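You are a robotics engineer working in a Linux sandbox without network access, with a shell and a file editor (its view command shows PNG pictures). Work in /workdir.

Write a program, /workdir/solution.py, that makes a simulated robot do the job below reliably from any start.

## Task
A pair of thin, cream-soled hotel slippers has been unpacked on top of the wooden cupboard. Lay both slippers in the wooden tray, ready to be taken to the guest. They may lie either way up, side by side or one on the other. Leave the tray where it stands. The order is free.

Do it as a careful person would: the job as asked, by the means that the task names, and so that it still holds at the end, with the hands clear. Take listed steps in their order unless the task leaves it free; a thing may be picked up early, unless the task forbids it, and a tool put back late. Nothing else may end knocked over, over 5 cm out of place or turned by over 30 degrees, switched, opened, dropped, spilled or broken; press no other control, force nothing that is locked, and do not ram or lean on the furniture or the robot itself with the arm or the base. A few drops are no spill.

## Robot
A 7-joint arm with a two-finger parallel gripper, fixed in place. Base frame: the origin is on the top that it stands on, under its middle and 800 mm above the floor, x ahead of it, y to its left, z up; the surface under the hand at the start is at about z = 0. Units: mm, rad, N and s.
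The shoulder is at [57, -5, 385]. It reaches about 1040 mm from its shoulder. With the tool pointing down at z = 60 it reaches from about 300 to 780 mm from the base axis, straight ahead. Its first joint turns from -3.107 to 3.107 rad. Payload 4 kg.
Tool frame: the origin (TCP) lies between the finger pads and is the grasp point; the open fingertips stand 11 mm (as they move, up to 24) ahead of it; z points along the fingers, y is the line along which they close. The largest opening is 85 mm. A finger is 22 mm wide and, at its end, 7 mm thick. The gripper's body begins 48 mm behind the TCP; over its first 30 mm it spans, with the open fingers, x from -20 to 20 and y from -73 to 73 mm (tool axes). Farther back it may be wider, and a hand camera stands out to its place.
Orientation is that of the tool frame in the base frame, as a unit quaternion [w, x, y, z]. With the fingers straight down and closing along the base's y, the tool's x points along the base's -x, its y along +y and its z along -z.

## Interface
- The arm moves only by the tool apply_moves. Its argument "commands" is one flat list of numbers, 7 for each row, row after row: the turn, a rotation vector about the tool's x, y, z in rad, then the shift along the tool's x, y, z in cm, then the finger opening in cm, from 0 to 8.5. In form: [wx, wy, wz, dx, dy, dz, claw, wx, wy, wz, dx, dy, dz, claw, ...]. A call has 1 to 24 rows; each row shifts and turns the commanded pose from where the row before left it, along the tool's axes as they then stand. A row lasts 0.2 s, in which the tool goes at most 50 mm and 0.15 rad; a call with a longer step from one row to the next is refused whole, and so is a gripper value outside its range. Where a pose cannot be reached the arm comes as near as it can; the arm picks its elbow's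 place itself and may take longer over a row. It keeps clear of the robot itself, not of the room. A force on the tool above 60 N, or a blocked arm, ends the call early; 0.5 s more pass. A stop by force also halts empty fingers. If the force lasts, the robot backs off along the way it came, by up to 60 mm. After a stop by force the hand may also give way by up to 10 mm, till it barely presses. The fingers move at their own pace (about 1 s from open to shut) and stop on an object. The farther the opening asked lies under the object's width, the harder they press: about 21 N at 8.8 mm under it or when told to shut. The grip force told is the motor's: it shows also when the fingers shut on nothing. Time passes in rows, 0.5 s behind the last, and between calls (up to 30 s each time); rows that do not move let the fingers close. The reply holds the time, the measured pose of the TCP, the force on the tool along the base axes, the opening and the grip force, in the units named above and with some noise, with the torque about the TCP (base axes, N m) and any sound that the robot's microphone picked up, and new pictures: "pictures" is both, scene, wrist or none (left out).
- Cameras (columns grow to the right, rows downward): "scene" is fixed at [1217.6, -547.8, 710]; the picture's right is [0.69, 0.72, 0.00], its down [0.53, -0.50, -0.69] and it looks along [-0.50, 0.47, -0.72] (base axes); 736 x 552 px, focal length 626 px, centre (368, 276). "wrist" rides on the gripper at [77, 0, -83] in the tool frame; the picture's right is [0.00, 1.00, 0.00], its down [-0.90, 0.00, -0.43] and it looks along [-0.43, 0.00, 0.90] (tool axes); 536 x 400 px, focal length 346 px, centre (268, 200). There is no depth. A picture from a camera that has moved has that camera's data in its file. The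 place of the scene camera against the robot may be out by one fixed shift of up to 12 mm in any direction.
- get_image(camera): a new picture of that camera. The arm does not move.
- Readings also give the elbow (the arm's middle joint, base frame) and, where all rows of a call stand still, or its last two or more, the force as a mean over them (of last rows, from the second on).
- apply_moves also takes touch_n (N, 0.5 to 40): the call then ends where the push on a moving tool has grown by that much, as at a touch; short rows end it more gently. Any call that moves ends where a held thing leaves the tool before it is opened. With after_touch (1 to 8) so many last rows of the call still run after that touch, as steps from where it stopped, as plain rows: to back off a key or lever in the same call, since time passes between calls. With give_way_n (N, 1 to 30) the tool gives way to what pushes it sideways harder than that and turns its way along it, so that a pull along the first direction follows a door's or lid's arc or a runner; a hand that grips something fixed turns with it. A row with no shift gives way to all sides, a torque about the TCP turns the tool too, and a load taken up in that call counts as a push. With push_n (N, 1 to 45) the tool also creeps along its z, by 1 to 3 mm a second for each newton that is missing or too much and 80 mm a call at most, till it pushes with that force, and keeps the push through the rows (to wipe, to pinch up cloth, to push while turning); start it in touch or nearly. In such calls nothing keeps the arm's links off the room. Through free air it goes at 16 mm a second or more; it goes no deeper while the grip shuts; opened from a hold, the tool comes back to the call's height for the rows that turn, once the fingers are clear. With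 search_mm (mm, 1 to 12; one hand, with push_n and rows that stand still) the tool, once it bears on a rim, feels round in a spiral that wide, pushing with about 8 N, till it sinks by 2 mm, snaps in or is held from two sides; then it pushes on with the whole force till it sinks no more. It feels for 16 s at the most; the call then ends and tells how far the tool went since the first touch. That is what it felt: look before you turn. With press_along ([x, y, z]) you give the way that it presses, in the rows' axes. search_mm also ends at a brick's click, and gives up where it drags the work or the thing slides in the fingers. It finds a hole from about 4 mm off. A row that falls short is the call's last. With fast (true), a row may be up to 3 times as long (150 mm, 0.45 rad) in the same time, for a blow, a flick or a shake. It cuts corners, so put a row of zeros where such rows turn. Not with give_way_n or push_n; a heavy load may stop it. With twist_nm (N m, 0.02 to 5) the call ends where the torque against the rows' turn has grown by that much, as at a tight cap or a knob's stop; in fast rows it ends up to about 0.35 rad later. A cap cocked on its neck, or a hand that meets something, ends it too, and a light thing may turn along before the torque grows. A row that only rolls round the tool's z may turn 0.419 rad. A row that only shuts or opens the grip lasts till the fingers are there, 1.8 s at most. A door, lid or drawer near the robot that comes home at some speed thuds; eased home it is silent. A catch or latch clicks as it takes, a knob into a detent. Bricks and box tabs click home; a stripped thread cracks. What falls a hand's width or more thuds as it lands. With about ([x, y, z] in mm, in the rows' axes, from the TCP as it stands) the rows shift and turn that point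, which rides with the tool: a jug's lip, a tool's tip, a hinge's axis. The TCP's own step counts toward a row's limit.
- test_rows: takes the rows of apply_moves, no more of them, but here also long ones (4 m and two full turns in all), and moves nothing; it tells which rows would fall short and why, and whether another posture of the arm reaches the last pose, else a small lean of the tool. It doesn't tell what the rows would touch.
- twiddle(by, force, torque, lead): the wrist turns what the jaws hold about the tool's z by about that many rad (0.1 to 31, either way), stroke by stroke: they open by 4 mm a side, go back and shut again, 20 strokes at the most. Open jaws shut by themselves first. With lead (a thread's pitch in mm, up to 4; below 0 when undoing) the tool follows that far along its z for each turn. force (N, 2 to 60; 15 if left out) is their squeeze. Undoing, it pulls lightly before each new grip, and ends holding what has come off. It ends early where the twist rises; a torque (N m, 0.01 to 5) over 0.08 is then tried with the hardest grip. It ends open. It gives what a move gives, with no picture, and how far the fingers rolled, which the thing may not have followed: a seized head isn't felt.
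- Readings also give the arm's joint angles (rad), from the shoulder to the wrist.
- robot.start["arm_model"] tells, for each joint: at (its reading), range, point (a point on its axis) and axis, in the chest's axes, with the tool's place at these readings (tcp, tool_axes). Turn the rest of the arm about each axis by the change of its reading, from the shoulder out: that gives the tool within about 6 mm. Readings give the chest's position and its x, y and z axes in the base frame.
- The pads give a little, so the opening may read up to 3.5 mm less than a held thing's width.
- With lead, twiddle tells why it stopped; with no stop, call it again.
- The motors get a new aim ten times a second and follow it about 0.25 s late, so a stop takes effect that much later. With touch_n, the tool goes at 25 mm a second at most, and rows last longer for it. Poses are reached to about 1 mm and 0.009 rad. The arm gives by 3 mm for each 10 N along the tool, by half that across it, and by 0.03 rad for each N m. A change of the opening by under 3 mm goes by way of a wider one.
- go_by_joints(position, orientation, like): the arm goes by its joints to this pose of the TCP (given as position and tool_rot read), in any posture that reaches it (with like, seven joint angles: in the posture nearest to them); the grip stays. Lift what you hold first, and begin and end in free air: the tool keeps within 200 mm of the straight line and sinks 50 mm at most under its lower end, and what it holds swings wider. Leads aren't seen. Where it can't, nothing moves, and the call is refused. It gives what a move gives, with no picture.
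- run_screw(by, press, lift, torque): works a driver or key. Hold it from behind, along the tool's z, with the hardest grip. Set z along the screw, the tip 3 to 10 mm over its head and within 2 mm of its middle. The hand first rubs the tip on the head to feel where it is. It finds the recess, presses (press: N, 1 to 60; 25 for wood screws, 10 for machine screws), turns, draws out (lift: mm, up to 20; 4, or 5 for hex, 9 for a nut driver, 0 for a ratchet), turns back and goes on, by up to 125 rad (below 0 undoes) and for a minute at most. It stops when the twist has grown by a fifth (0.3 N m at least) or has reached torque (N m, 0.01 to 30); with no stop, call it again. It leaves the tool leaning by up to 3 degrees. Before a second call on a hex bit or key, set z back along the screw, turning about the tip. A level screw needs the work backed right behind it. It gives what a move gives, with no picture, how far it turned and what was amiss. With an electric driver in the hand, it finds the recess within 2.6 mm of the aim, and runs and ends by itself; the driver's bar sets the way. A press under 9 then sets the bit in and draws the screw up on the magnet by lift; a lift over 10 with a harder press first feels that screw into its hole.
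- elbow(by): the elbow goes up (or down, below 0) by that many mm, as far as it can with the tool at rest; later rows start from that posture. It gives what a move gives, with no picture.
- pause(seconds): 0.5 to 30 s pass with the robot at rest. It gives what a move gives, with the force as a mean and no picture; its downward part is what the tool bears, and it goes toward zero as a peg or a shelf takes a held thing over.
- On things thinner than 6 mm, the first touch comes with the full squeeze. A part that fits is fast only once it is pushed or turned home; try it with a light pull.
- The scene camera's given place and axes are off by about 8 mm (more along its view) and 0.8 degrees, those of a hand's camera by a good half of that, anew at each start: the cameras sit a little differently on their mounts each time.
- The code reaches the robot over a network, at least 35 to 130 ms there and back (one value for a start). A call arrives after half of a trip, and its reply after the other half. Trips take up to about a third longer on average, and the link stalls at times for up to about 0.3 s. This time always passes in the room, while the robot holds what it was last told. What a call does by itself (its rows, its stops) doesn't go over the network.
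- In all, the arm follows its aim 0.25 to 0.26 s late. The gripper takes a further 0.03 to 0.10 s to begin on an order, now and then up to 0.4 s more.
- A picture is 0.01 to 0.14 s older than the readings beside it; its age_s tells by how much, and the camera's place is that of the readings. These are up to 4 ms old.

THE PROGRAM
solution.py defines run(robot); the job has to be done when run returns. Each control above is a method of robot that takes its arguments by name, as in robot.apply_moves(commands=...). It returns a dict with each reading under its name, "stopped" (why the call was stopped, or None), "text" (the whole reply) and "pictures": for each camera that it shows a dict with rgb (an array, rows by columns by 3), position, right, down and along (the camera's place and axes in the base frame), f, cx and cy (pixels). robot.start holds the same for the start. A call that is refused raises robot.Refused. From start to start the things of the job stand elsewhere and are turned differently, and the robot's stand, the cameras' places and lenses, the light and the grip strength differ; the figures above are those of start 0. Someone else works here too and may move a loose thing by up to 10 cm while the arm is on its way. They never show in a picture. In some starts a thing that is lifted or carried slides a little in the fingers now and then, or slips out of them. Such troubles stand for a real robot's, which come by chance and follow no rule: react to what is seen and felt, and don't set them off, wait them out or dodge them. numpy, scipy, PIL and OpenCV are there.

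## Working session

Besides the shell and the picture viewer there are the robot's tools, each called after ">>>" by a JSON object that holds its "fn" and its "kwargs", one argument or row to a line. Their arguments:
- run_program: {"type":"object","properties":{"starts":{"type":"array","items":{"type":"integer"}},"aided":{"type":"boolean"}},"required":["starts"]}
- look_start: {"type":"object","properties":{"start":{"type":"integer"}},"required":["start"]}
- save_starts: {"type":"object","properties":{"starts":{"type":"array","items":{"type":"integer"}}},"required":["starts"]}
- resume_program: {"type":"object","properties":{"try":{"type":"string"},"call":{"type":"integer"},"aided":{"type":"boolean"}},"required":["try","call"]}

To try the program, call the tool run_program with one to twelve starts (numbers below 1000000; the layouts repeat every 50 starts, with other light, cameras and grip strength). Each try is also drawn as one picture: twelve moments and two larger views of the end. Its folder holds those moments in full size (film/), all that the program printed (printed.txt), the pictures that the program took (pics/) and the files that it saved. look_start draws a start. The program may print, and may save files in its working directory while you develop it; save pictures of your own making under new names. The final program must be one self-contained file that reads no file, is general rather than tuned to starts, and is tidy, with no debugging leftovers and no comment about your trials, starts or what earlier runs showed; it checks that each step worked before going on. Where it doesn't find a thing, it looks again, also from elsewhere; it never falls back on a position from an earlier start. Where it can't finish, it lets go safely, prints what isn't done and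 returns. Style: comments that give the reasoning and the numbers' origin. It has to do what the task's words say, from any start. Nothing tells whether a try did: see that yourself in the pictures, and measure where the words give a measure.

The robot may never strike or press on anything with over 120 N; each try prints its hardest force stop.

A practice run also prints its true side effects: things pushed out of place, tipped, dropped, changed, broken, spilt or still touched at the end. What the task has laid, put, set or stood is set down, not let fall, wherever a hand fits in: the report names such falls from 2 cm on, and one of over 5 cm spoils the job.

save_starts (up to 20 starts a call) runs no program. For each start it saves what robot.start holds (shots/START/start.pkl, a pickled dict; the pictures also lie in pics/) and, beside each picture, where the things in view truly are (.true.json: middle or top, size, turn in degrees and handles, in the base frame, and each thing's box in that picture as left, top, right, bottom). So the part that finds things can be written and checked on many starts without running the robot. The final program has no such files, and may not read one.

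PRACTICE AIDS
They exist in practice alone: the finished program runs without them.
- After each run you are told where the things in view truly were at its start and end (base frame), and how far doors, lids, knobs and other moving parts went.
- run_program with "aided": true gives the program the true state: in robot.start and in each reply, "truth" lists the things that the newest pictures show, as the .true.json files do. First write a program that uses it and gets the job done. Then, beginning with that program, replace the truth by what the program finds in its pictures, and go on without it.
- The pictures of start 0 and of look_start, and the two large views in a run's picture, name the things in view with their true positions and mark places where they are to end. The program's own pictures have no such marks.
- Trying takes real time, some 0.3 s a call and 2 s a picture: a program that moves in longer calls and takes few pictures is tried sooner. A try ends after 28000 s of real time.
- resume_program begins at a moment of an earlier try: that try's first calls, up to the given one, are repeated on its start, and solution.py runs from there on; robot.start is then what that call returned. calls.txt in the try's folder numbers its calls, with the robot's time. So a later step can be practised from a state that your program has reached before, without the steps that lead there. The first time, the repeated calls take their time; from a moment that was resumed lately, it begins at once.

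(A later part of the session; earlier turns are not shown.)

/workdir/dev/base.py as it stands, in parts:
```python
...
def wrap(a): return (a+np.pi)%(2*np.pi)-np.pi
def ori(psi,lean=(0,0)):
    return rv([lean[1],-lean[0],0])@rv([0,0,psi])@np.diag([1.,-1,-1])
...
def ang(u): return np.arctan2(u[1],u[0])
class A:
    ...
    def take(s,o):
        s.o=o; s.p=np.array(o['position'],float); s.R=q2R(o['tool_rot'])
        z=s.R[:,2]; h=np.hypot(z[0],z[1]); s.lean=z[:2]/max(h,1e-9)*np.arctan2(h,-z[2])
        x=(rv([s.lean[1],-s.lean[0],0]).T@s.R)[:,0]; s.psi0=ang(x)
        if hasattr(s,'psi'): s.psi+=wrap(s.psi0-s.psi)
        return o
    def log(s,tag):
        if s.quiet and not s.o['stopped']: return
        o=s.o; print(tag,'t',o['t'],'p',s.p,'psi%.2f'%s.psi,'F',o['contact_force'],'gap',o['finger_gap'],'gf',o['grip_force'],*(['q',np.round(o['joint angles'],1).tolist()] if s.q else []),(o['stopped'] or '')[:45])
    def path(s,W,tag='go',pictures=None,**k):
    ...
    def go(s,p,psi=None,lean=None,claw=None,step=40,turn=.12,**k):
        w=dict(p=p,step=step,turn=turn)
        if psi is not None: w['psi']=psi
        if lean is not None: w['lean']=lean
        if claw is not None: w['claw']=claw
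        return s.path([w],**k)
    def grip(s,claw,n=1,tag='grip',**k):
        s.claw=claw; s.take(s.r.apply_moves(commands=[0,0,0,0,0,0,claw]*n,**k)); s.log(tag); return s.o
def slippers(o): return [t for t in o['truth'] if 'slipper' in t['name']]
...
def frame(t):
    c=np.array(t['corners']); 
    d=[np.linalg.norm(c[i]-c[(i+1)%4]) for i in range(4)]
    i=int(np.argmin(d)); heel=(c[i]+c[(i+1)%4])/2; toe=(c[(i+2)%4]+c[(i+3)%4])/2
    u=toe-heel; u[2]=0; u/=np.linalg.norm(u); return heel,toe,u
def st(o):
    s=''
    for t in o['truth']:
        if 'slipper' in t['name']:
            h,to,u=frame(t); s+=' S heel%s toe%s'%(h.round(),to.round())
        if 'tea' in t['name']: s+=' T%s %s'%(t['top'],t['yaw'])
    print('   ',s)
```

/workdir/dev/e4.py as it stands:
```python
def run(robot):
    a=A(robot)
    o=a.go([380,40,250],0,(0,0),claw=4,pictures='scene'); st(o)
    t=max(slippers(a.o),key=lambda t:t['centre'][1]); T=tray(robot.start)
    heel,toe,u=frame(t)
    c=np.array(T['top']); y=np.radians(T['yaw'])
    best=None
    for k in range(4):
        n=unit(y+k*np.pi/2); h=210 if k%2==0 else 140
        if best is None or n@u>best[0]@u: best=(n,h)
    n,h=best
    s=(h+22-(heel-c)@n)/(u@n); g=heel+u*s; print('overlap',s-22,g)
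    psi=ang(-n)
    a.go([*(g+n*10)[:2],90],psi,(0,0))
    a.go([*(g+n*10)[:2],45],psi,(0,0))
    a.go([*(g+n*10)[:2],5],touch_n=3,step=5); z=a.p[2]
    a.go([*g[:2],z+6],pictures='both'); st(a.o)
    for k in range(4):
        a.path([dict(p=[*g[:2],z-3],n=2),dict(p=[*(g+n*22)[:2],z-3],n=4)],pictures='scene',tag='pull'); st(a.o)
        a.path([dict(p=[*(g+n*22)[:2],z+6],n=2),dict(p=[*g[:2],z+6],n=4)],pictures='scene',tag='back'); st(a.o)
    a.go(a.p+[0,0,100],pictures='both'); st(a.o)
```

>>> {"fn": "run_program", "kwargs": {
  "starts": [6,21],
  "aided": true
}}

```text
start 6: the program ran to its end; ended at 27 s after 15 calls; force stops 0; side effects: none; picture: runs/008_start6/film.png
truly, at the start (base frame, mm): grey-edged slipper middle [326.0, -36.0, 6.0]; tea tray top [600.0, 39.0, 13.0], turned 104.0 degrees; grey-edged slipper middle [329.0, 125.0, 6.0]; wooden tray middle [600.0, 39.0, 35.0], turned 104.0 degrees; top amenity cupboard drawer middle [550.0, 3.0, -170.0], slid to 0.0 (shut 0.0, open 308.0)
truly, at the end (base frame, mm): grey-edged slipper middle [326.0, -36.0, 6.0]; tea tray top [591.0, 36.0, 13.0], turned 104.0 degrees; grey-edged slipper middle [308.0, 119.0, 6.0]; wooden tray middle [592.0, 37.0, 35.0], turned 104.0 degrees; top amenity cupboard drawer middle [550.0, 3.0, -170.0], slid to 0.0 (shut 0.0, open 308.0)
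truly, parts that move: top amenity cupboard drawer slides from 0 (shut) to 308 (open) mm: 0 at the start, 0 to 0 on the way, 0 at the end
go t 6.6 p [379.7  39.9 250.4] psi0.00 F [0.3, -0.5, 0.3] gap 40.8 gf 0.1 
     S heel[193. -56.   5.] toe[436. -18.   6.] T[600.0, 39.0, 13.0] 104.0 S heel[461. 150.   4.] toe[220. 105.   8.]
overlap 31.965370416338658 [407.9 139.7   4. ]
go t 8.3 p [397.1 139.3  87.9] psi0.25 F [0.1, 0.6, 0.7] gap 40.8 gf 0.0 
go t 9.3 p [396.3 138.8  44.1] psi0.25 F [0.3, 0.6, -0.2] gap 40.8 gf 0.0 
go t 10.9 p [397.5 136.7  28.4] psi0.25 F [-0.6, 0.2, 2.1] gap 40.8 gf 0.2 stopped in row 5: the force on the tool chang
go t 11.7 p [407.7 140.   35.2] psi0.25 F [0.5, -0.1, 0.3] gap 40.8 gf 0.0 
     S heel[193. -56.   5.] toe[436. -18.   6.] T[600.0, 39.0, 13.0] 104.0 S heel[461. 150.   4.] toe[220. 105.   8.]
pull t 13.5 p [391.2 136.2  28.4] psi0.24 F [2.6, 2.0, 3.1] gap 41.2 gf 1.0 
     S heel[193. -56.   5.] toe[436. -18.   6.] T[594.0, 38.0, 13.0] 105.0 S heel[454. 146.   4.] toe[212. 103.  11.]
back t 15.2 p [408.2 140.5  34.5] psi0.25 F [0.3, -0.2, -0.9] gap 40.7 gf 0.0 
     S heel[193. -56.   5.] toe[436. -18.   6.] T[594.0, 38.0, 13.0] 104.0 S heel[454. 147.   4.] toe[212. 103.   8.]
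pull t 17.1 p [390.4 136.1  28.2] psi0.24 F [4.1, -0.6, 3.4] gap 40.7 gf 0.4 
     S heel[193. -56.   5.] toe[436. -18.   6.] T[586.0, 38.0, 13.0] 106.0 S heel[443. 144.   4.] toe[202.  99.  10.]
back t 18.9 p [405.8 140.7  35.1] psi0.25 F [-2.7, 0.1, 1.5] gap 40.7 gf 0.9 
     S heel[193. -56.   5.] toe[436. -18.   6.] T[590.0, 39.0, 13.0] 105.0 S heel[444. 144.   4.] toe[202.  99.   8.]
pull t 20.6 p [390.3 135.8  28.1] psi0.24 F [2.6, 1.0, 3.5] gap 40.7 gf 0.3 
     S heel[193. -56.   5.] toe[436. -18.   6.] T[588.0, 37.0, 13.0] 105.0 S heel[440. 142.   4.] toe[197. 100.  10.]
back t 22.4 p [406.6 140.   34.7] psi0.25 F [-3.1, 0.6, 2.4] gap 40.7 gf 0.5 
     S heel[193. -56.   5.] toe[436. -18.   6.] T[590.0, 37.0, 13.0] 105.0 S heel[440. 142.   4.] toe[198. 100.   8.]
pull t 24.2 p [390.2 135.2  28.2] psi0.25 F [3.4, 1.5, 3.7] gap 40.7 gf 0.5 
     S heel[193. -56.   5.] toe[436. -18.   6.] T[591.0, 36.0, 13.0] 105.0 S heel[440. 142.   4.] toe[198. 100.  10.]
back t 26.0 p [408.2 139.6  34.8] psi0.25 F [-0.8, -0.3, 1.1] gap 40.7 gf 0.1 
     S heel[193. -56.   5.] toe[436. -18.   6.] T[591.0, 36.0, 13.0] 105.0 S heel[440. 142.   4.] toe[198. 100.   8.]
go t 27.2 p [408.8 138.9 135.4] psi0.25 F [1.0, -0.7, 0.3] gap 40.7 gf 0.2 
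     S heel[193. -56.   5.] toe[436. -18.   6.] T[591.0, 36.0, 13.0] 104.0 S heel[440. 142.   4.] toe[198. 100.   8.]

start 21: the program ran to its end; ended at 28 s after 15 calls; force stops 0; side effects: none; picture: runs/008_start21/film.png
truly, at the start (base frame, mm): grey-edged slipper middle [328.0, -85.0, 6.0]; tea tray top [654.0, 98.0, 13.0], turned 0.0 degrees; grey-edged slipper middle [335.0, 111.0, 6.0]; wooden tray middle [654.0, 98.0, 35.0], turned 0.0 degrees
truly, at the end (base frame, mm): grey-edged slipper middle [328.0, -85.0, 6.0]; tea tray top [643.0, 94.0, 12.0], turned 0.0 degrees; grey-edged slipper middle [304.0, 114.0, 6.0]; wooden tray middle [644.0, 94.0, 34.0], turned 0.0 degrees; top amenity cupboard drawer middle [550.0, 3.0, -170.0], slid to 0.0 (shut 0.0, open 308.0)
truly, parts that move: top amenity cupboard drawer slides from 0 (shut) to 308 (open) mm: 0 at the start, 0 to 0 on the way, 0 at the end
go t 6.6 p [380.7  39.9 249.9] psi-0.01 F [0.0, -0.5, 0.1] gap 40.9 gf 0.0 
     S heel[201. -40.   5.] toe[ 433. -122.    6.] T[654.0, 98.0, 13.0] 0.0 S heel[469. 117.   4.] toe[224. 106.   8.]
overlap 25.042967985631414 [422. 115.   4.]
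go t 8.3 p [411.7 114.5  89.7] psi-0.00 F [0.1, -0.3, -0.9] gap 40.9 gf 0.1 
go t 9.3 p [411.2 114.2  43.8] psi-0.00 F [-0.4, -0.3, -0.1] gap 40.9 gf 0.1 
go t 10.9 p [413.  115.9  28.6] psi-0.00 F [-1.0, 0.4, 1.1] gap 40.9 gf 0.0 stopped in row 5: the force on the tool chang
go t 11.7 p [421.2 114.5  34.1] psi-0.00 F [0.8, -0.4, 0.1] gap 40.9 gf 0.1 
     S heel[201. -40.   5.] toe[ 433. -122.    6.] T[654.0, 98.0, 13.0] 0.0 S heel[469. 117.   4.] toe[224. 106.   8.]
pull t 14.3 p [400.  114.9  28.4] psi-0.01 F [0.3, 1.2, 8.4] gap 39.5 gf 3.5 
     S heel[201. -40.   5.] toe[ 433. -122.    6.] T[645.0, 97.0, 13.0] 0.0 S heel[459. 116.   4.] toe[213. 109.  11.]
back t 16.1 p [421.4 113.1  33. ] psi-0.01 F [-0.1, 0.1, 1.1] gap 39.8 gf 0.0 
     S heel[201. -40.   5.] toe[ 433. -122.    6.] T[645.0, 97.0, 13.0] 0.0 S heel[459. 116.   4.] toe[213. 108.   8.]
pull t 17.9 p [404.3 115.1  28.1] psi-0.00 F [5.5, -0.2, 4.6] gap 40.5 gf 0.7 
     S heel[201. -40.   5.] toe[ 433. -122.    6.] T[643.0, 97.0, 13.0] 0.0 S heel[456. 115.   4.] toe[210. 112.  10.]
back t 19.7 p [420.  114.2  34.8] psi-0.00 F [-1.5, -0.4, 0.1] gap 40.0 gf 0.0 
     S heel[201. -40.   5.] toe[ 433. -122.    6.] T[643.0, 97.0, 13.0] 0.0 S heel[456. 115.   4.] toe[211. 112.   8.]
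pull t 21.6 p [406.1 114.3  28.3] psi-0.00 F [4.8, 0.2, 4.9] gap 40.4 gf 0.5 
     S heel[201. -40.   5.] toe[ 433. -122.    6.] T[636.0, 96.0, 12.0] 1.0 S heel[446. 114.   4.] toe[200. 114.  10.]
back t 23.4 p [419.5 114.5  34.2] psi0.00 F [-3.4, -0.1, 0.8] gap 39.9 gf 0.3 
     S heel[201. -40.   5.] toe[ 433. -122.    6.] T[643.0, 95.0, 12.0] 0.0 S heel[446. 114.   4.] toe[200. 114.   8.]
pull t 25.2 p [406.3 114.4  28.3] psi-0.00 F [6.7, -0.9, 7.3] gap 40.5 gf 0.8 
     S heel[201. -40.   5.] toe[ 433. -122.    6.] T[637.0, 94.0, 12.0] 1.0 S heel[438. 113.   4.] toe[192. 115.  10.]
back t 27.0 p [419.7 114.5  34.3] psi0.00 F [-2.8, 0.8, 0.2] gap 40.0 gf 0.2 
     S heel[201. -40.   5.] toe[ 433. -122.    6.] T[643.0, 94.0, 12.0] 0.0 S heel[438. 113.   4.] toe[193. 116.   8.]
go t 28.2 p [418.5 115.3 135.8] psi-0.00 F [-0.1, 0.2, -0.5] gap 40.0 gf 0.0 
     S heel[201. -40.   5.] toe[ 433. -122.    6.] T[643.0, 94.0, 12.0] 0.0 S heel[439. 113.   4.] toe[193. 115.   8.]
```

```bash
cd /workdir; python3 - <<'E'
s=open('dev/e4.py').read()
i=s.index("    for k in range(4):\n        a.path")
s=s[:i].replace("h+22","h+15").replace("s-22","s-15")+'''    for k in range(3):
        a.go([*g[:2],z],tag='down')
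        a.path([dict(p=a.cmd[0],n=4),dict(p=a.cmd[0]+n*25,n=5)],pictures='scene',tag='pull',push_n=12); st(a.o)
        a.path([dict(p=[*(g+n*25)[:2],z+6],n=2),dict(p=[*g[:2],z+6],n=4)],pictures='scene',tag='back'); st(a.o)
    a.go(a.p+[0,0,100],pictures='both'); st(a.o)
'''
open('dev/e4.py','w').write(s)
E
cat dev/base.py dev/e4.py > solution.py
```

```text
(no output)
```

>>> {"fn": "run_program", "kwargs": {
  "starts": [6,21],
  "aided": true
}}

```text
start 6: the program ran to its end; ended at 30 s after 16 calls; force stops 0; side effects: none; picture: runs/009_start6/film.png
truly, at the start (base frame, mm): grey-edged slipper middle [326.0, -36.0, 6.0]; tea tray top [600.0, 39.0, 13.0], turned 104.0 degrees; grey-edged slipper middle [329.0, 125.0, 6.0]; wooden tray middle [600.0, 39.0, 35.0], turned 104.0 degrees; top amenity cupboard drawer middle [550.0, 3.0, -170.0], slid to 0.0 (shut 0.0, open 308.0)
truly, at the end (base frame, mm): grey-edged slipper middle [323.0, -37.0, 6.0]; tea tray top [591.0, 36.0, 13.0], turned 105.0 degrees; grey-edged slipper middle [311.0, 127.0, 6.0]; wooden tray middle [591.0, 36.0, 35.0], turned 105.0 degrees; top amenity cupboard drawer middle [550.0, 3.0, -170.0], slid to 0.0 (shut 0.0, open 308.0)
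truly, parts that move: top amenity cupboard drawer slides from 0 (shut) to 308 (open) mm: 0 at the start, 0 to 0 on the way, 0 at the end
go t 6.6 p [380.1  39.7 251. ] psi-0.00 F [0.3, -0.6, 0.3] gap 40.8 gf 0.1 
     S heel[193. -56.   5.] toe[436. -18.   6.] T[600.0, 39.0, 13.0] 104.0 S heel[461. 150.   4.] toe[220. 105.   8.]
overlap 31.951840315352115 [414.8 141.    4. ]
go t 8.9 p [404.5 139.4  87.7] psi0.24 F [0.0, 0.6, 0.6] gap 40.8 gf 0.0 
go t 10.7 p [404.3 140.4  44.3] psi0.24 F [0.2, 0.9, -0.3] gap 40.8 gf 0.0 
go t 12.3 p [404.5 137.8  28.5] psi0.24 F [-0.5, 0.6, 1.7] gap 40.8 gf 0.0 stopped in row 5: the force on the tool chang
go t 13.8 p [413.8 141.6  33.8] psi0.24 F [0.5, -0.1, 0.3] gap 40.8 gf 0.0 
     S heel[193. -56.   5.] toe[436. -18.   6.] T[600.0, 39.0, 13.0] 104.0 S heel[461. 150.   4.] toe[220. 105.   8.]
down t 14.6 p [414.7 142.2  28.5] psi0.24 F [-0.2, 0.5, 1.3] gap 40.8 gf 0.2 
pull t 17.0 p [399.3 138.1  28.1] psi0.25 F [7.2, 3.4, 11.3] gap 40.1 gf 1.2 
     S heel[193. -56.   5.] toe[436. -18.   6.] T[590.0, 37.0, 13.0] 105.0 S heel[448. 144.   4.] toe[205. 106.  10.]
back t 18.8 p [403.7 138.9  28.3] psi0.25 F [-4.4, -0.1, 3.1] gap 40.0 gf 0.4 
     S heel[193. -56.   5.] toe[436. -18.   6.] T[591.0, 36.0, 13.0] 105.0 S heel[448. 144.   4.] toe[204. 108.  10.]
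down t 19.6 p [403.8 138.8  27.9] psi0.25 F [-7.6, -1.5, 18.1] gap 41.0 gf 2.8 
pull t 21.9 p [390.1 135.4  28.1] psi0.24 F [8.2, 1.4, 11.5] gap 40.4 gf 1.0 
     S heel[190. -56.   5.] toe[433. -20.   6.] T[581.0, 35.0, 13.0] 106.0 S heel[436. 139.   4.] toe[192. 106.  10.]
back t 23.7 p [404.  138.8  28.8] psi0.25 F [-3.7, 0.5, 1.6] gap 39.9 gf 0.5 
     S heel[190. -56.   5.] toe[433. -20.   6.] T[591.0, 36.0, 13.0] 105.0 S heel[446. 144.   4.] toe[202. 112.   9.]
down t 24.5 p [404.4 138.7  28.1] psi0.25 F [-4.3, -0.6, 14.8] gap 40.6 gf 1.7 
pull t 26.9 p [390.3 134.9  28.2] psi0.24 F [8.5, 1.3, 11.3] gap 40.5 gf 1.0 
     S heel[189. -56.   5.] toe[432. -20.   6.] T[581.0, 35.0, 13.0] 106.0 S heel[434. 138.   4.] toe[188. 112.  10.]
back t 28.6 p [404.5 138.5  28.4] psi0.25 F [-3.9, -0.5, 3.9] gap 39.9 gf 0.9 
     S heel[190. -56.   5.] toe[433. -20.   6.] T[591.0, 36.0, 13.0] 105.0 S heel[446. 142.   4.] toe[201. 114.  10.]
go t 29.6 p [404.3 139.6  64.1] psi0.24 F [0.7, -0.3, 2.5] gap 39.9 gf 0.3 stopped in row 3: the held thing left the too
     S heel[190. -56.   5.] toe[433. -20.   6.] T[591.0, 36.0, 13.0] 105.0 S heel[445. 142.   4.] toe[200. 114.   8.]

start 21: the program ran to its end; ended at 28 s after 16 calls; force stops 0; side effects: none; picture: runs/009_start21/film.png
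truly, at the start (base frame, mm): grey-edged slipper middle [328.0, -85.0, 6.0]; tea tray top [654.0, 98.0, 13.0], turned 0.0 degrees; grey-edged slipper middle [335.0, 111.0, 6.0]; wooden tray middle [654.0, 98.0, 35.0], turned 0.0 degrees
truly, at the end (base frame, mm): grey-edged slipper middle [328.0, -85.0, 6.0]; tea tray top [642.0, 97.0, 12.0], turned 0.0 degrees; grey-edged slipper middle [300.0, 114.0, 6.0]; wooden tray middle [642.0, 97.0, 34.0], turned 0.0 degrees; top amenity cupboard drawer middle [550.0, 3.0, -170.0], slid to 0.0 (shut 0.0, open 308.0)
truly, parts that move: top amenity cupboard drawer slides from 0 (shut) to 308 (open) mm: 0 at the start, 0 to 0 on the way, 0 at the end
go t 6.6 p [380.7  39.9 249.9] psi-0.01 F [0.0, -0.5, 0.1] gap 40.9 gf 0.0 
     S heel[201. -40.   5.] toe[ 433. -122.    6.] T[654.0, 98.0, 13.0] 0.0 S heel[469. 117.   4.] toe[224. 106.   8.]
overlap 25.036568498409714 [429.  115.3   4. ]
go t 8.2 p [419.1 115.8  89.2] psi-0.00 F [0.3, -0.1, -0.9] gap 40.9 gf 0.1 
go t 9.2 p [417.9 114.9  44.2] psi-0.00 F [-0.4, -0.4, 0.0] gap 40.9 gf 0.1 
go t 10.8 p [419.9 116.5  28.4] psi-0.00 F [-0.8, 0.4, 1.4] gap 40.9 gf 0.1 stopped in row 5: the force on the tool chang
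go t 11.6 p [427.5 114.6  34.1] psi-0.00 F [0.5, -0.4, -0.2] gap 40.9 gf 0.1 
     S heel[201. -40.   5.] toe[ 433. -122.    6.] T[654.0, 98.0, 13.0] 0.0 S heel[469. 117.   4.] toe[224. 106.   8.]
down t 12.4 p [427.4 114.7  28.9] psi-0.00 F [-0.7, 0.1, 0.8] gap 40.9 gf 0.1 
pull t 14.8 p [412.1 115.2  27.6] psi-0.01 F [8.3, -0.4, 10.8] gap 41.8 gf 0.9 
     S heel[201. -40.   5.] toe[ 433. -122.    6.] T[642.0, 98.0, 13.0] 0.0 S heel[454. 117.   4.] toe[208. 109.  10.]
back t 16.6 p [415.9 114.2  28.4] psi-0.00 F [-5.5, 0.9, 6.2] gap 40.2 gf 0.6 
     S heel[201. -40.   5.] toe[ 433. -122.    6.] T[642.0, 98.0, 12.0] 0.0 S heel[452. 117.   4.] toe[206. 107.  10.]
down t 17.5 p [415.9 114.   27.9] psi-0.00 F [-7.9, 0.0, 17.2] gap 41.7 gf 3.0 
pull t 19.8 p [404.3 114.4  28.1] psi-0.00 F [9.3, -0.8, 11.7] gap 40.7 gf 1.5 
     S heel[201. -40.   5.] toe[ 433. -122.    6.] T[634.0, 98.0, 12.0] 0.0 S heel[442. 117.   4.] toe[196. 110.  10.]
back t 21.7 p [408.1 114.6  29.1] psi0.00 F [-1.3, 0.1, 0.4] gap 40.0 gf 0.2 stopped in row 6: the held thing left the too
     S heel[201. -40.   5.] toe[ 433. -122.    6.] T[641.0, 97.0, 12.0] 0.0 S heel[449. 117.   4.] toe[204. 110.   8.]
down t 22.5 p [427.5 115.7  30. ] psi0.00 F [-3.4, 1.3, 3.7] gap 40.4 gf 0.3 
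pull t 24.9 p [414.7 115.8  28.2] psi-0.00 F [8.9, 0.2, 12.7] gap 40.7 gf 1.5 
     S heel[201. -40.   5.] toe[ 433. -122.    6.] T[644.0, 97.0, 12.0] 0.0 S heel[440. 117.   4.] toe[194. 110.  10.]
back t 26.7 p [415.6 115.4  28.5] psi0.00 F [-4.3, 1.5, 4.4] gap 40.3 gf 0.6 
     S heel[201. -40.   5.] toe[ 433. -122.    6.] T[642.0, 97.0, 12.0] 0.0 S heel[435. 117.   4.] toe[189. 112.   8.]
go t 27.9 p [407.3 114.7 123.4] psi-0.00 F [1.0, -0.4, 0.0] gap 40.1 gf 0.1 
     S heel[201. -40.   5.] toe[ 433. -122.    6.] T[642.0, 97.0, 12.0] 0.0 S heel[435. 117.   4.] toe[189. 112.   8.]
```

```bash
cd /workdir; python3 - <<'E'
s=open('dev/e4.py').read()
i=s.index("    for k in range(3):")
s=s[:i]+'''    a.go(a.p+[0,0,15]); a.cmd=(a.p,a.psi,a.lean); a.go([*g[:2],z+8],psi,(0,0))
    for k in range(3):
        a.path([dict(p=[*g[:2],z-7],n=3)],tag='down'); print(a.lean*1000,a.o['wrist_torque'])
        a.path([dict(p=[*(g+n*32)[:2],z-7],n=5)],pictures='scene',tag='pull'); st(a.o); print(a.lean*1000,a.o['wrist_torque'])
        if k==0: a.take(robot.pause(seconds=2)); a.log('pause')
        a.path([dict(p=[*(g+n*28)[:2],z+8],n=3),dict(p=[*g[:2],z+8],n=4)],pictures='both',tag='back'); st(a.o)
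    a.go(a.p+[0,0,100],pictures='both'); st(a.o)
'''
open('dev/e4.py','w').write(s)
E
cat dev/base.py dev/e4.py > solution.py
```

```text
(no output)
```

>>> {"fn": "run_program", "kwargs": {
  "starts": [6,21],
  "aided": true
}}

```text
start 6: the program ran to its end; ended at 30 s after 19 calls; force stops 0; side effects: none; picture: runs/010_start6/film.png
truly, at the start (base frame, mm): grey-edged slipper middle [326.0, -36.0, 6.0]; tea tray top [600.0, 39.0, 13.0], turned 104.0 degrees; grey-edged slipper middle [329.0, 125.0, 6.0]; wooden tray middle [600.0, 39.0, 35.0], turned 104.0 degrees; top amenity cupboard drawer middle [550.0, 3.0, -170.0], slid to 0.0 (shut 0.0, open 308.0)
truly, at the end (base frame, mm): grey-edged slipper middle [323.0, -37.0, 6.0]; tea tray top [599.0, 35.0, 12.0], turned 105.0 degrees; grey-edged slipper middle [300.0, 122.0, 6.0]; wooden tray middle [599.0, 35.0, 34.0], turned 105.0 degrees; top amenity cupboard drawer middle [550.0, 3.0, -170.0], slid to 0.0 (shut 0.0, open 308.0)
truly, parts that move: top amenity cupboard drawer slides from 0 (shut) to 308 (open) mm: 0 at the start, 0 to 0 on the way, 0 at the end
.1 140.5  43.8] psi0.25 F [0.4, 0.6, -0.3] gap 40.8 gf 0.0 
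go t 10.9 p [404.6 137.9  28.5] psi0.25 F [-0.4, 0.7, 1.6] gap 40.8 gf 0.0 stopped in row 5: the force on the tool chang
go t 11.7 p [414.1 141.6  35. ] psi0.25 F [0.6, 0.0, 0.5] gap 40.8 gf 0.0 
     S heel[193. -56.   5.] toe[436. -18.   6.] T[600.0, 39.0, 13.0] 104.0 S heel[461. 150.   4.] toe[220. 105.   8.]
go t 12.4 p [415.1 142.4  49.8] psi0.25 F [0.0, 0.4, -0.1] gap 40.8 gf 0.0 
go t 13.2 p [414.  140.2  36.7] psi0.25 F [0.8, 0.3, -0.1] gap 40.8 gf 0.0 
down t 14.9 p [413.5 141.1  28.8] psi0.25 F [-2.5, 0.3, 16.0] gap 32.9 gf 8.5 
[4.  0.5] [-0.17, 0.03, 0.03]
pull t 16.5 p [390.1 135.4  27.7] psi0.24 F [7.2, 0.8, 10.4] gap 41.0 gf 1.1 
     S heel[193. -56.   5.] toe[436. -18.   6.] T[585.0, 36.0, 13.0] 106.0 S heel[440. 142.   4.] toe[196. 106.  10.]
[17.9  2.2] [-0.03, -0.12, 0.0]
pause t 19.1 p [389.8 135.3  27.6] psi0.24 F [6.6, 1.3, 9.6] gap 41.0 gf 0.7 
back t 20.4 p [385.6 133.9  34.7] psi0.24 F [0.3, 0.1, -0.2] gap 40.0 gf 0.1 stopped in row 4: the held thing left the too
     S heel[192. -56.   5.] toe[435. -20.   6.] T[584.0, 35.0, 13.0] 106.0 S heel[439. 141.   4.] toe[196. 106.   8.]
down t 21.6 p [408.3 140.8  27.9] psi0.24 F [-10.8, -2.2, 18.6] gap 41.1 gf 3.1 
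[-13.6  -3.7] [0.0, 0.2, 0.04]
pull t 23.1 p [391.6 136.   28. ] psi0.24 F [7.7, 2.0, 11.2] gap 40.4 gf 1.4 
     S heel[192. -56.   5.] toe[435. -20.   6.] T[584.0, 34.0, 13.0] 106.0 S heel[437. 140.   4.] toe[193. 108.  10.]
[19.6  4.4] [-0.02, -0.14, -0.02]
back t 24.5 p [386.7 134.3  34.8] psi0.24 F [-0.6, -0.8, -0.2] gap 39.9 gf 0.0 stopped in row 4: the held thing left the too
     S heel[190. -56.   5.] toe[434. -20.   6.] T[582.0, 34.0, 13.0] 107.0 S heel[435. 139.   4.] toe[191. 106.   8.]
down t 25.7 p [409.7 139.9  28.2] psi0.24 F [-9.0, -2.4, 17.9] gap 40.6 gf 2.4 
[-9.7 -3.2] [0.03, 0.14, 0.05]
pull t 27.3 p [391.8 136.1  28.1] psi0.24 F [7.0, 0.6, 11.5] gap 40.6 gf 1.6 
     S heel[190. -56.   5.] toe[434. -20.   6.] T[584.0, 34.0, 13.0] 106.0 S heel[434. 138.   4.] toe[190. 108.  10.]
[21.6  4.6] [-0.01, -0.12, 0.01]
back t 29.3 p [413.4 140.6  36.6] psi0.24 F [-2.8, -0.2, -0.7] gap 40.1 gf 0.5 
     S heel[190. -56.   5.] toe[434. -20.   6.] T[598.0, 34.0, 12.0] 105.0 S heel[434. 138.   4.] toe[189. 110.   8.]
go t 30.5 p [413.2 141.8 138.1] psi0.24 F [-0.2, -0.9, 0.3] gap 40.1 gf 0.1 
     S heel[190. -56.   5.] toe[434. -20.   6.] T[599.0, 35.0, 12.0] 105.0 S heel[434. 138.   4.] toe[190. 110.   8.]

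start 21: the program ran to its end; ended at 32 s after 19 calls; force stops 0; side effects: none; picture: runs/010_start21/film.png
truly, at the start (base frame, mm): grey-edged slipper middle [328.0, -85.0, 6.0]; tea tray top [654.0, 98.0, 13.0], turned 0.0 degrees; grey-edged slipper middle [335.0, 111.0, 6.0]; wooden tray middle [654.0, 98.0, 35.0], turned 0.0 degrees
truly, at the end (base frame, mm): grey-edged slipper middle [328.0, -85.0, 6.0]; tea tray top [653.0, 98.0, 9.0], turned 0.0 degrees; grey-edged slipper middle [259.0, 120.0, 6.0]; wooden tray middle [653.0, 98.0, 31.0], turned 0.0 degrees; top amenity cupboard drawer middle [550.0, 3.0, -170.0], slid to 0.0 (shut 0.0, open 308.0)
truly, parts that move: top amenity cupboard drawer slides from 0 (shut) to 308 (open) mm: 0 at the start, 0 to 0 on the way, 0 at the end
.4  89.9] psi-0.00 F [0.1, -0.3, -0.9] gap 40.9 gf 0.1 
go t 9.5 p [418.5 114.9  44.6] psi-0.00 F [-0.3, -0.2, 0.2] gap 40.9 gf 0.1 
go t 11.1 p [419.3 116.3  28.4] psi-0.00 F [-0.9, 0.6, 1.5] gap 40.9 gf 0.0 stopped in row 5: the force on the tool chang
go t 11.9 p [428.4 114.9  34. ] psi-0.00 F [0.8, -0.4, 0.1] gap 40.9 gf 0.1 
     S heel[201. -40.   5.] toe[ 433. -122.    6.] T[654.0, 98.0, 13.0] 0.0 S heel[469. 117.   4.] toe[224. 106.   8.]
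go t 12.7 p [428.  114.9  49. ] psi-0.00 F [-0.2, 0.7, 0.4] gap 40.9 gf 0.1 
go t 13.5 p [428.7 114.7  35.3] psi-0.00 F [0.1, 0.2, -0.3] gap 40.9 gf 0.1 
down t 14.7 p [430.4 115.   28.1] psi-0.00 F [-3.4, -2.2, 16.0] gap 41.9 gf 1.7 
[12.  4.] [-0.07, -0.11, 0.05]
pull t 16.2 p [407.1 115.1  27.6] psi-0.00 F [9.1, -1.6, 14.7] gap 40.3 gf 3.6 
     S heel[201. -40.   5.] toe[ 433. -122.    6.] T[642.0, 99.0, 12.0] 0.0 S heel[447. 119.   4.] toe[201. 114.  10.]
[20. -2.] [-0.03, -0.15, -0.02]
pause t 18.8 p [406.3 115.1  27.6] psi-0.01 F [7.2, -0.7, 13.4] gap 41.6 gf 1.9 
back t 20.8 p [427.8 113.4  35.8] psi-0.00 F [-1.9, 0.4, -0.2] gap 39.5 gf 0.0 
     S heel[201. -40.   5.] toe[ 433. -122.    6.] T[651.0, 98.0, 12.0] 0.0 S heel[446. 119.   4.] toe[200. 115.   8.]
down t 22.1 p [431.3 114.5  29.8] psi-0.00 F [-4.9, -2.2, 19.1] gap 40.0 gf 0.3 
[16. -0.] [0.26, -0.46, 0.0]
pull t 23.6 p [408.9 115.   28.2] psi-0.01 F [10.1, -0.7, 14.9] gap 40.6 gf 2.0 
     S heel[201. -40.   5.] toe[ 433. -122.    6.] T[642.0, 98.0, 12.0] 0.0 S heel[424. 119.   4.] toe[178. 117.   9.]
[28.  -0.1] [-0.02, -0.23, -0.01]
back t 25.7 p [428.2 114.8  35.9] psi-0.00 F [-3.0, -0.4, 1.0] gap 39.9 gf 0.3 
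     S heel[201. -40.   5.] toe[ 433. -122.    6.] T[652.0, 98.0, 9.0] 0.0 S heel[422. 119.   5.] toe[176. 122.   6.]
down t 26.9 p [429.4 115.3  27.9] psi-0.00 F [-4.6, -1.4, 15.8] gap 41.1 gf 2.1 
[-2.  0.] [0.0, 0.06, 0.0]
pull t 28.5 p [406.1 114.3  28. ] psi-0.00 F [7.2, 0.2, 12.9] gap 40.8 gf 2.5 
     S heel[201. -40.   5.] toe[ 433. -122.    6.] T[653.0, 98.0, 9.0] 0.0 S heel[400. 120.   4.] toe[154. 122.   8.]
[16.  4.] [0.06, -0.05, -0.02]
back t 30.5 p [429.6 113.7  35.8] psi-0.00 F [-1.5, -0.1, -0.1] gap 39.7 gf 0.1 
     S heel[201. -40.   5.] toe[ 433. -122.    6.] T[653.0, 98.0, 9.0] 0.0 S heel[394. 119.   5.] toe[148. 122.   6.]
go t 31.8 p [430.2 112.4 136.8] psi-0.00 F [-0.3, 0.3, 0.7] gap 39.7 gf 0.1 
     S heel[201. -40.   5.] toe[ 433. -122.    6.] T[653.0, 98.0, 9.0] 0.0 S heel[394. 119.   5.] toe[148. 122.   6.]
```

```bash
cd /workdir; cat > dev/e5.py <<'E'
def near(o,c): return min(slippers(o),key=lambda t:np.linalg.norm(np.array(t['centre'][:2])-c[:2]))
def trial(a,c,off,th,press,lat=0,squeeze=0):
    robot=a.r
    t=near(a.o,c); heel,toe,u=frame(t); v=np.array([-u[1],u[0],0])
    thr=np.radians(th); lean=u[:2]*thr   # th>0: tool points to the toe
    psi=wrap(ang(-u))
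    # off = place of the finger's toe-side tip corner from the heel corners
    tip=heel+u*(off-11*np.cos(thr))+v*lat; tip[2]=11*abs(np.sin(thr))
    g=tip-ori(psi,lean)[:,2]*11
    a.go(g+[0,0,25],psi,lean,claw=8.5)
    a.path([dict(p=g+[0,0,12],n=2),dict(p=g-[0,0,press],n=5)]); d1=a.p[2]-g[2]; f1=a.o['contact_force'][2]
    a.grip(squeeze); d2=a.p[2]-g[2]; gap=a.o['finger_gap']; f2=a.o['contact_force'][2]
    a.go(g+[0,0,20],step=6); 
    if not a.o['stopped']: a.path([dict(p=g+[0,0,110],step=20),dict(p=g+[60,0,110],step=30),dict(p=g+[0,0,110],step=30)],pictures='wrist')
    ok=not a.o['stopped']
    if ok:
        h,to,_=frame(near(a.o,c)); res='droop %d heel below tcp %.0f'%(h[2]-to[2],a.p[2]-h[2])
    else: res='LOST'
    print('off',off,'th',th,'press',press,'lat',lat,'sq',squeeze,'| above table %.1f F %.0f, shut %.1f F %.0f gap %.1f -> %.1f'%(d1,f1,d2,f2,gap,a.o['finger_gap']),res)
    if ok:
        a.go(g+[0,0,7],step=15); 
        if a.o['stopped']: print('  lost on lowering')
    a.grip(8.5); a.go(g+[0,0,80],pictures='wrist')
    return np.array(near(a.o,c)['centre'])
def run(robot):
    a=A(robot); a.quiet=True; a.log=lambda t:None
    o=a.go([400,60,200],0,(0,0),pictures='wrist')
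    c=np.array([358,119,0])
    for k in TR: c=trial(a,c,*k)
TR=[(36,0,3),(36,0,6),(36,0,10),(42,0,10),(30,0,6),(36,0,6,3),(36,0,6,-3),(36,0,6,5),(36,-12,6),(42,-12,6),(36,-24,6),(42,-24,6),(36,12,6),(42,12,6),(42,22,6),(50,22,6)]
E
cat dev/base.py dev/e5.py > solution.py
```

```text
(no output)
```

>>> {"fn": "run_program", "kwargs": {
  "starts": [12],
  "aided": true
}}

```text
start 12: the program ran to its end; ended at 192 s after 120 calls; force stops 0; side effects: none; picture: runs/011_start12/film.png
truly, at the start (base frame, mm): grey-edged slipper middle [362.0, -28.0, 6.0]; tea tray top [952.0, 40.0, 9.0], turned -5.0 degrees; grey-edged slipper middle [358.0, 119.0, 6.0]
truly, at the end (base frame, mm): grey-edged slipper middle [362.0, -28.0, 6.0]; tea tray top [952.0, 40.0, 9.0], turned -5.0 degrees; grey-edged slipper middle [341.0, 126.0, 6.0]
off 36 th 0 press 3 lat 0 sq 0 | above table 1.5 F 12, shut 3.3 F 16 gap 81.0 -> 77.7 droop -25 heel below tcp 16
off 36 th 0 press 6 lat 0 sq 0 | above table 1.1 F 18, shut 2.9 F 21 gap 81.8 -> 78.9 droop -11 heel below tcp 14
off 36 th 0 press 10 lat 0 sq 0 | above table 0.7 F 25, shut 2.1 F 28 gap 82.7 -> 79.3 droop 5 heel below tcp 13
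off 42 th 0 press 10 lat 0 sq 0 | above table 1.5 F 26, shut 2.8 F 30 gap 82.8 -> 22.6 LOST
off 30 th 0 press 6 lat 0 sq 0 | above table 0.8 F 19, shut 2.9 F 23 gap 81.3 -> 73.8 droop 24 heel below tcp 11
off 36 th 0 press 6 lat 3 sq 0 | above table 0.5 F 18, shut 2.7 F 22 gap 81.2 -> 78.8 droop 23 heel below tcp 10
off 36 th 0 press 6 lat -3 sq 0 | above table 1.7 F 20, shut 4.1 F 28 gap 81.2 -> 19.6 LOST
off 36 th 0 press 6 lat 5 sq 0 | above table 1.6 F 16, shut 5.8 F 28 gap 78.2 -> 5.7 droop -12 heel below tcp 69
off 36 th -12 press 6 lat 0 sq 0 | above table 0.9 F 18, shut 1.8 F 22 gap 81.9 -> 78.8 droop 16 heel below tcp 12
off 42 th -12 press 6 lat 0 sq 0 | above table 1.7 F 19, shut 3.1 F 25 gap 81.6 -> 14.0 LOST
off 36 th -24 press 6 lat 0 sq 0 | above table -0.1 F 11, shut 1.3 F 16 gap 80.6 -> 78.6 droop 28 heel below tcp 13
off 42 th -24 press 6 lat 0 sq 0 | above table 2.0 F 17, shut 3.4 F 20 gap 81.2 -> 23.4 LOST
off 36 th 12 press 6 lat 0 sq 0 | above table -0.3 F 14, shut 2.8 F 18 gap 78.7 -> 73.0 droop 45 heel below tcp 12
off 42 th 12 press 6 lat 0 sq 0 | above table 0.1 F 13, shut 3.1 F 20 gap 79.5 -> 29.9 LOST
off 42 th 22 press 6 lat 0 sq 0 | above table -0.2 F 15, shut 1.5 F 18 gap 81.0 -> 77.7 droop 102 heel below tcp 7
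off 50 th 22 press 6 lat 0 sq 0 | above table 0.5 F 16, shut 2.1 F 19 gap 80.6 -> 78.1 droop 109 heel below tcp 2
```

```bash
cd /workdir; cat > dev/e6.py <<'E'
def near(o,c): return min(slippers(o),key=lambda t:np.linalg.norm(np.array(t['centre'][:2])-c[:2]))
def trial(a,c,off,th,press,lat=0,squeeze=0,wedge=0):
    robot=a.r
    t=near(a.o,c); heel,toe,u=frame(t); v=np.array([-u[1],u[0],0])
    thr=np.radians(th); lean=u[:2]*thr   # th>0: tool points to the toe
    psi=wrap(ang(-u))
    tip=heel+u*(off-11*np.cos(thr))+v*lat; tip[2]=11*abs(np.sin(thr))
    g=tip-ori(psi,lean)[:,2]*11
    g0=g-u*wedge
    a.go(g0+[0,0,25],psi,lean,claw=8.5)
    a.path([dict(p=g0+[0,0,12],n=3)]); e=a.p-(g0+[0,0,12]); a.cmd=(a.p,a.psi,a.lean)
    if wedge: a.path([dict(p=g0+[0,0,1],psi=psi,lean=lean,n=4),dict(p=g+[0,0,1],n=5),dict(p=g-[0,0,press],n=2)])
    else: a.path([dict(p=g0+[0,0,10],psi=psi,lean=lean,n=2),dict(p=g-[0,0,press],n=5)])
    d1=a.p[2]-g[2]; f1=a.o['contact_force'][2]; le=(a.p-g)@v
    a.grip(squeeze); d2=a.p[2]-g[2]; gap=a.o['finger_gap']; f2=a.o['contact_force'][2]
    a.go(g+[0,0,20],step=6); stage=0; res=''
    if not a.o['stopped']:
        stage=1; a.path([dict(p=g+[0,0,170],step=20)],pictures='wrist')
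    if not a.o['stopped']:
        stage=2; h,to,_=frame(near(a.o,c)); res='droop %d heel below tcp %.0f gap %.1f'%(h[2]-to[2],a.p[2]-h[2],a.o['finger_gap'])
        W=[]
        for k in range(3): W+=[dict(p=g+[0,0,120],step=150),dict(p=g+[0,0,120]),dict(p=g+[0,0,200],step=150),dict(p=g+[0,0,200])]
        a.path(W,fast=True,pictures='wrist')
    ok=not a.o['stopped']
    if ok:
        h,to,_=frame(near(a.o,c)); res+=' | shaken: droop %d below %.0f gap %.1f'%(h[2]-to[2],a.p[2]-h[2],a.o['finger_gap'])
    else: res+=' LOST at %d'%stage
    print('off',off,'th',th,'pr',press,'lat',lat,'sq',squeeze,'w',wedge,'| le %.1f z %.1f F %.0f, shut %.1f gap %.1f |'%(le,d1,f1,d2,gap),res)
    if ok:
        a.go(g+[0,0,7],step=15); 
        if a.o['stopped']: print('  lost on lowering',a.p[2])
    a.grip(8.5); a.go(g+[0,0,80],pictures='wrist')
    return np.array(near(a.o,c)['centre'])
def run(robot):
    a=A(robot); a.quiet=True; a.log=lambda t:None
    o=a.go([400,60,200],0,(0,0),pictures='wrist')
    c=np.array([358,119,0])
    TR={12:[(off,th,pr) for th in (0,-15) for off in (22,28,33) for pr in (1,5)],
        13:[(off,-28,pr) for off in (22,28,33) for pr in (1,5)]+[(34,0,1,0,0,22),(34,-15,1,0,0,22),(34,-15,1,3,0,22),(30,0,4,0,7.6),(30,-15,4,0,7.6),(30,-15,4,0,7.3)]}
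    for k in TR[12 if robot.start['position'][1]>100 else 13]: c=trial(a,c,*k)
E
cat dev/base.py dev/e6.py > solution.py
```

```text
(no output)
```

>>> {"fn": "run_program", "kwargs": {
  "starts": [12,13],
  "aided": true
}}

```text
start 12: the program ran to its end; ended at 192 s after 112 calls; force stops 0; side effects: spare grey upper is still touched; picture: runs/012_start12/film.png
truly, at the start (base frame, mm): grey-edged slipper middle [362.0, -28.0, 6.0]; tea tray top [952.0, 40.0, 9.0], turned -5.0 degrees; grey-edged slipper middle [358.0, 119.0, 6.0]
truly, at the end (base frame, mm): grey-edged slipper middle [362.0, -28.0, 6.0]; tea tray top [952.0, 40.0, 9.0], turned -5.0 degrees; grey-edged slipper middle [356.0, 183.0, 86.0]
off 22 th 0 pr 1 lat 0 sq 0 w 0 | le 0.1 z -0.1 F 5, shut 2.2 gap 78.6 | droop 42 heel below tcp 9 gap 76.0 | shaken: droop 46 below 9 gap 76.0
off 22 th 0 pr 5 lat 0 sq 0 w 0 | le -0.5 z -0.5 F 12, shut 2.2 gap 79.1 | droop 41 heel below tcp 6 gap 75.5 | shaken: droop 45 below 5 gap 76.1
off 28 th 0 pr 1 lat 0 sq 0 w 0 | le 0.2 z 2.2 F 5, shut 5.3 gap 77.7 |  LOST at 0
off 28 th 0 pr 5 lat 0 sq 0 w 0 | le -0.6 z 0.6 F 12, shut 3.8 gap 78.7 | droop 33 heel below tcp 7 gap 75.3 | shaken: droop 37 below 7 gap 75.3
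off 33 th 0 pr 1 lat 0 sq 0 w 0 | le 0.8 z 2.1 F 6, shut 4.3 gap 79.4 | droop 7 heel below tcp 12 gap 78.3 | shaken: droop 11 below 11 gap 78.2
off 33 th 0 pr 5 lat 0 sq 0 w 0 | le -0.4 z 1.2 F 13, shut 2.7 gap 80.3 | droop 10 heel below tcp 12 gap 78.7 | shaken: droop 9 below 12 gap 77.6
off 22 th -15 pr 1 lat 0 sq 0 w 0 | le 0.8 z 3.9 F 7, shut 7.1 gap 72.8 |  LOST at 0
off 22 th -15 pr 5 lat 0 sq 0 w 0 | le -0.2 z 0.0 F 11, shut 1.3 gap 81.1 | droop 25 heel below tcp 13 gap 76.1 | shaken: droop 8 below 15 gap 76.1
off 28 th -15 pr 1 lat 0 sq 0 w 0 | le -0.1 z 1.8 F 5, shut 3.6 gap 79.7 | droop 27 heel below tcp 12 gap 76.9 LOST at 2
off 28 th -15 pr 5 lat 0 sq 0 w 0 | le -0.4 z 1.3 F 13, shut 3.1 gap 80.2 |  LOST at 1
off 33 th -15 pr 1 lat 0 sq 0 w 0 | le -0.7 z 0.8 F 5, shut 2.2 gap 79.3 | droop 16 heel below tcp 14 gap 78.4 LOST at 2
off 33 th -15 pr 5 lat 0 sq 0 w 0 | le -0.1 z -0.1 F 9, shut 1.3 gap 81.3 | droop 14 heel below tcp 14 gap 78.6 | shaken: droop 17 below 14 gap 78.4

start 13: the program ran to its end; ended at 200 s after 113 calls; force stops 0; side effects: spare grey upper is still touched; picture: runs/012_start13/film.png
truly, at the start (base frame, mm): grey-edged slipper middle [362.0, -28.0, 6.0]; tea tray top [932.0, 91.0, 9.0], turned -172.0 degrees; grey-edged slipper middle [358.0, 119.0, 6.0]; top amenity cupboard drawer middle [550.0, 3.0, -170.0], slid to 0.0 (shut 0.0, open 308.0)
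truly, at the end (base frame, mm): grey-edged slipper middle [362.0, -28.0, 6.0]; tea tray top [932.0, 91.0, 9.0], turned -172.0 degrees; grey-edged slipper middle [371.0, 132.0, 51.0]; top amenity cupboard drawer middle [550.0, 3.0, -170.0], slid to 0.0 (shut 0.0, open 308.0)
truly, parts that move: top amenity cupboard drawer slides from 0 (shut) to 308 (open) mm: 0 at the start, 0 to 0 on the way, 0 at the end; middle amenity cupboard drawer slides from 0 (shut) to 308 (open) mm: 0 at the start, 0 to 0 on the way, 0 at the end
off 22 th -28 pr 1 lat 0 sq 0 w 0 | le -0.1 z 0.2 F 3, shut 4.1 gap 72.3 | droop 60 heel below tcp 16 gap 65.5 | shaken: droop 61 below 16 gap 65.9
off 22 th -28 pr 5 lat 0 sq 0 w 0 | le 0.1 z 1.3 F 14, shut 4.5 gap 74.9 |  LOST at 0
off 28 th -28 pr 1 lat 0 sq 0 w 0 | le -0.4 z 1.7 F 6, shut 4.9 gap 74.4 |  LOST at 0
off 28 th -28 pr 5 lat 0 sq 0 w 0 | le -0.4 z 0.2 F 13, shut 3.1 gap 75.3 | droop 60 heel below tcp 16 gap 69.5 | shaken: droop 60 below 16 gap 69.5
off 33 th -28 pr 1 lat 0 sq 0 w 0 | le 0.5 z 0.7 F 4, shut 5.8 gap 72.6 |  LOST at 0
off 33 th -28 pr 5 lat 0 sq 0 w 0 | le -0.2 z -0.4 F 11, shut 3.1 gap 75.3 | droop 31 heel below tcp 14 gap 73.6 | shaken: droop 46 below 16 gap 70.1
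off 34 th 0 pr 1 lat 0 sq 0 w 22 | le 0.1 z -0.4 F 2, shut 3.9 gap 74.7 | droop 45 heel below tcp 11 gap 71.5 | shaken: droop 44 below 11 gap 70.7
off 34 th -15 pr 1 lat 0 sq 0 w 22 | le 0.3 z -0.3 F 4, shut 3.2 gap 75.9 | droop 58 heel below tcp 11 gap 72.7 | shaken: droop 60 below 11 gap 72.7
off 34 th -15 pr 1 lat 3 sq 0 w 22 | le 0.4 z -0.2 F 3, shut 3.3 gap 75.7 | droop 63 heel below tcp 10 gap 72.0 | shaken: droop 63 below 11 gap 72.0
off 30 th 0 pr 4 lat 0 sq 7.6 w 0 | le -0.1 z -0.5 F 10, shut 1.5 gap 81.1 | droop 45 heel below tcp 6 gap 79.6 | shaken: droop 45 below 6 gap 79.6
off 30 th -15 pr 4 lat 0 sq 7.6 w 0 | le 0.1 z -0.2 F 10, shut 1.2 gap 81.2 | droop 54 heel below tcp 8 gap 79.8 | shaken: droop 54 below 7 gap 79.8
off 30 th -15 pr 4 lat 0 sq 7.3 w 0 | le -0.6 z -0.2 F 10, shut 2.0 gap 79.4 | droop 53 heel below tcp 9 gap 77.8 | shaken: droop 54 below 9 gap 77.8
```

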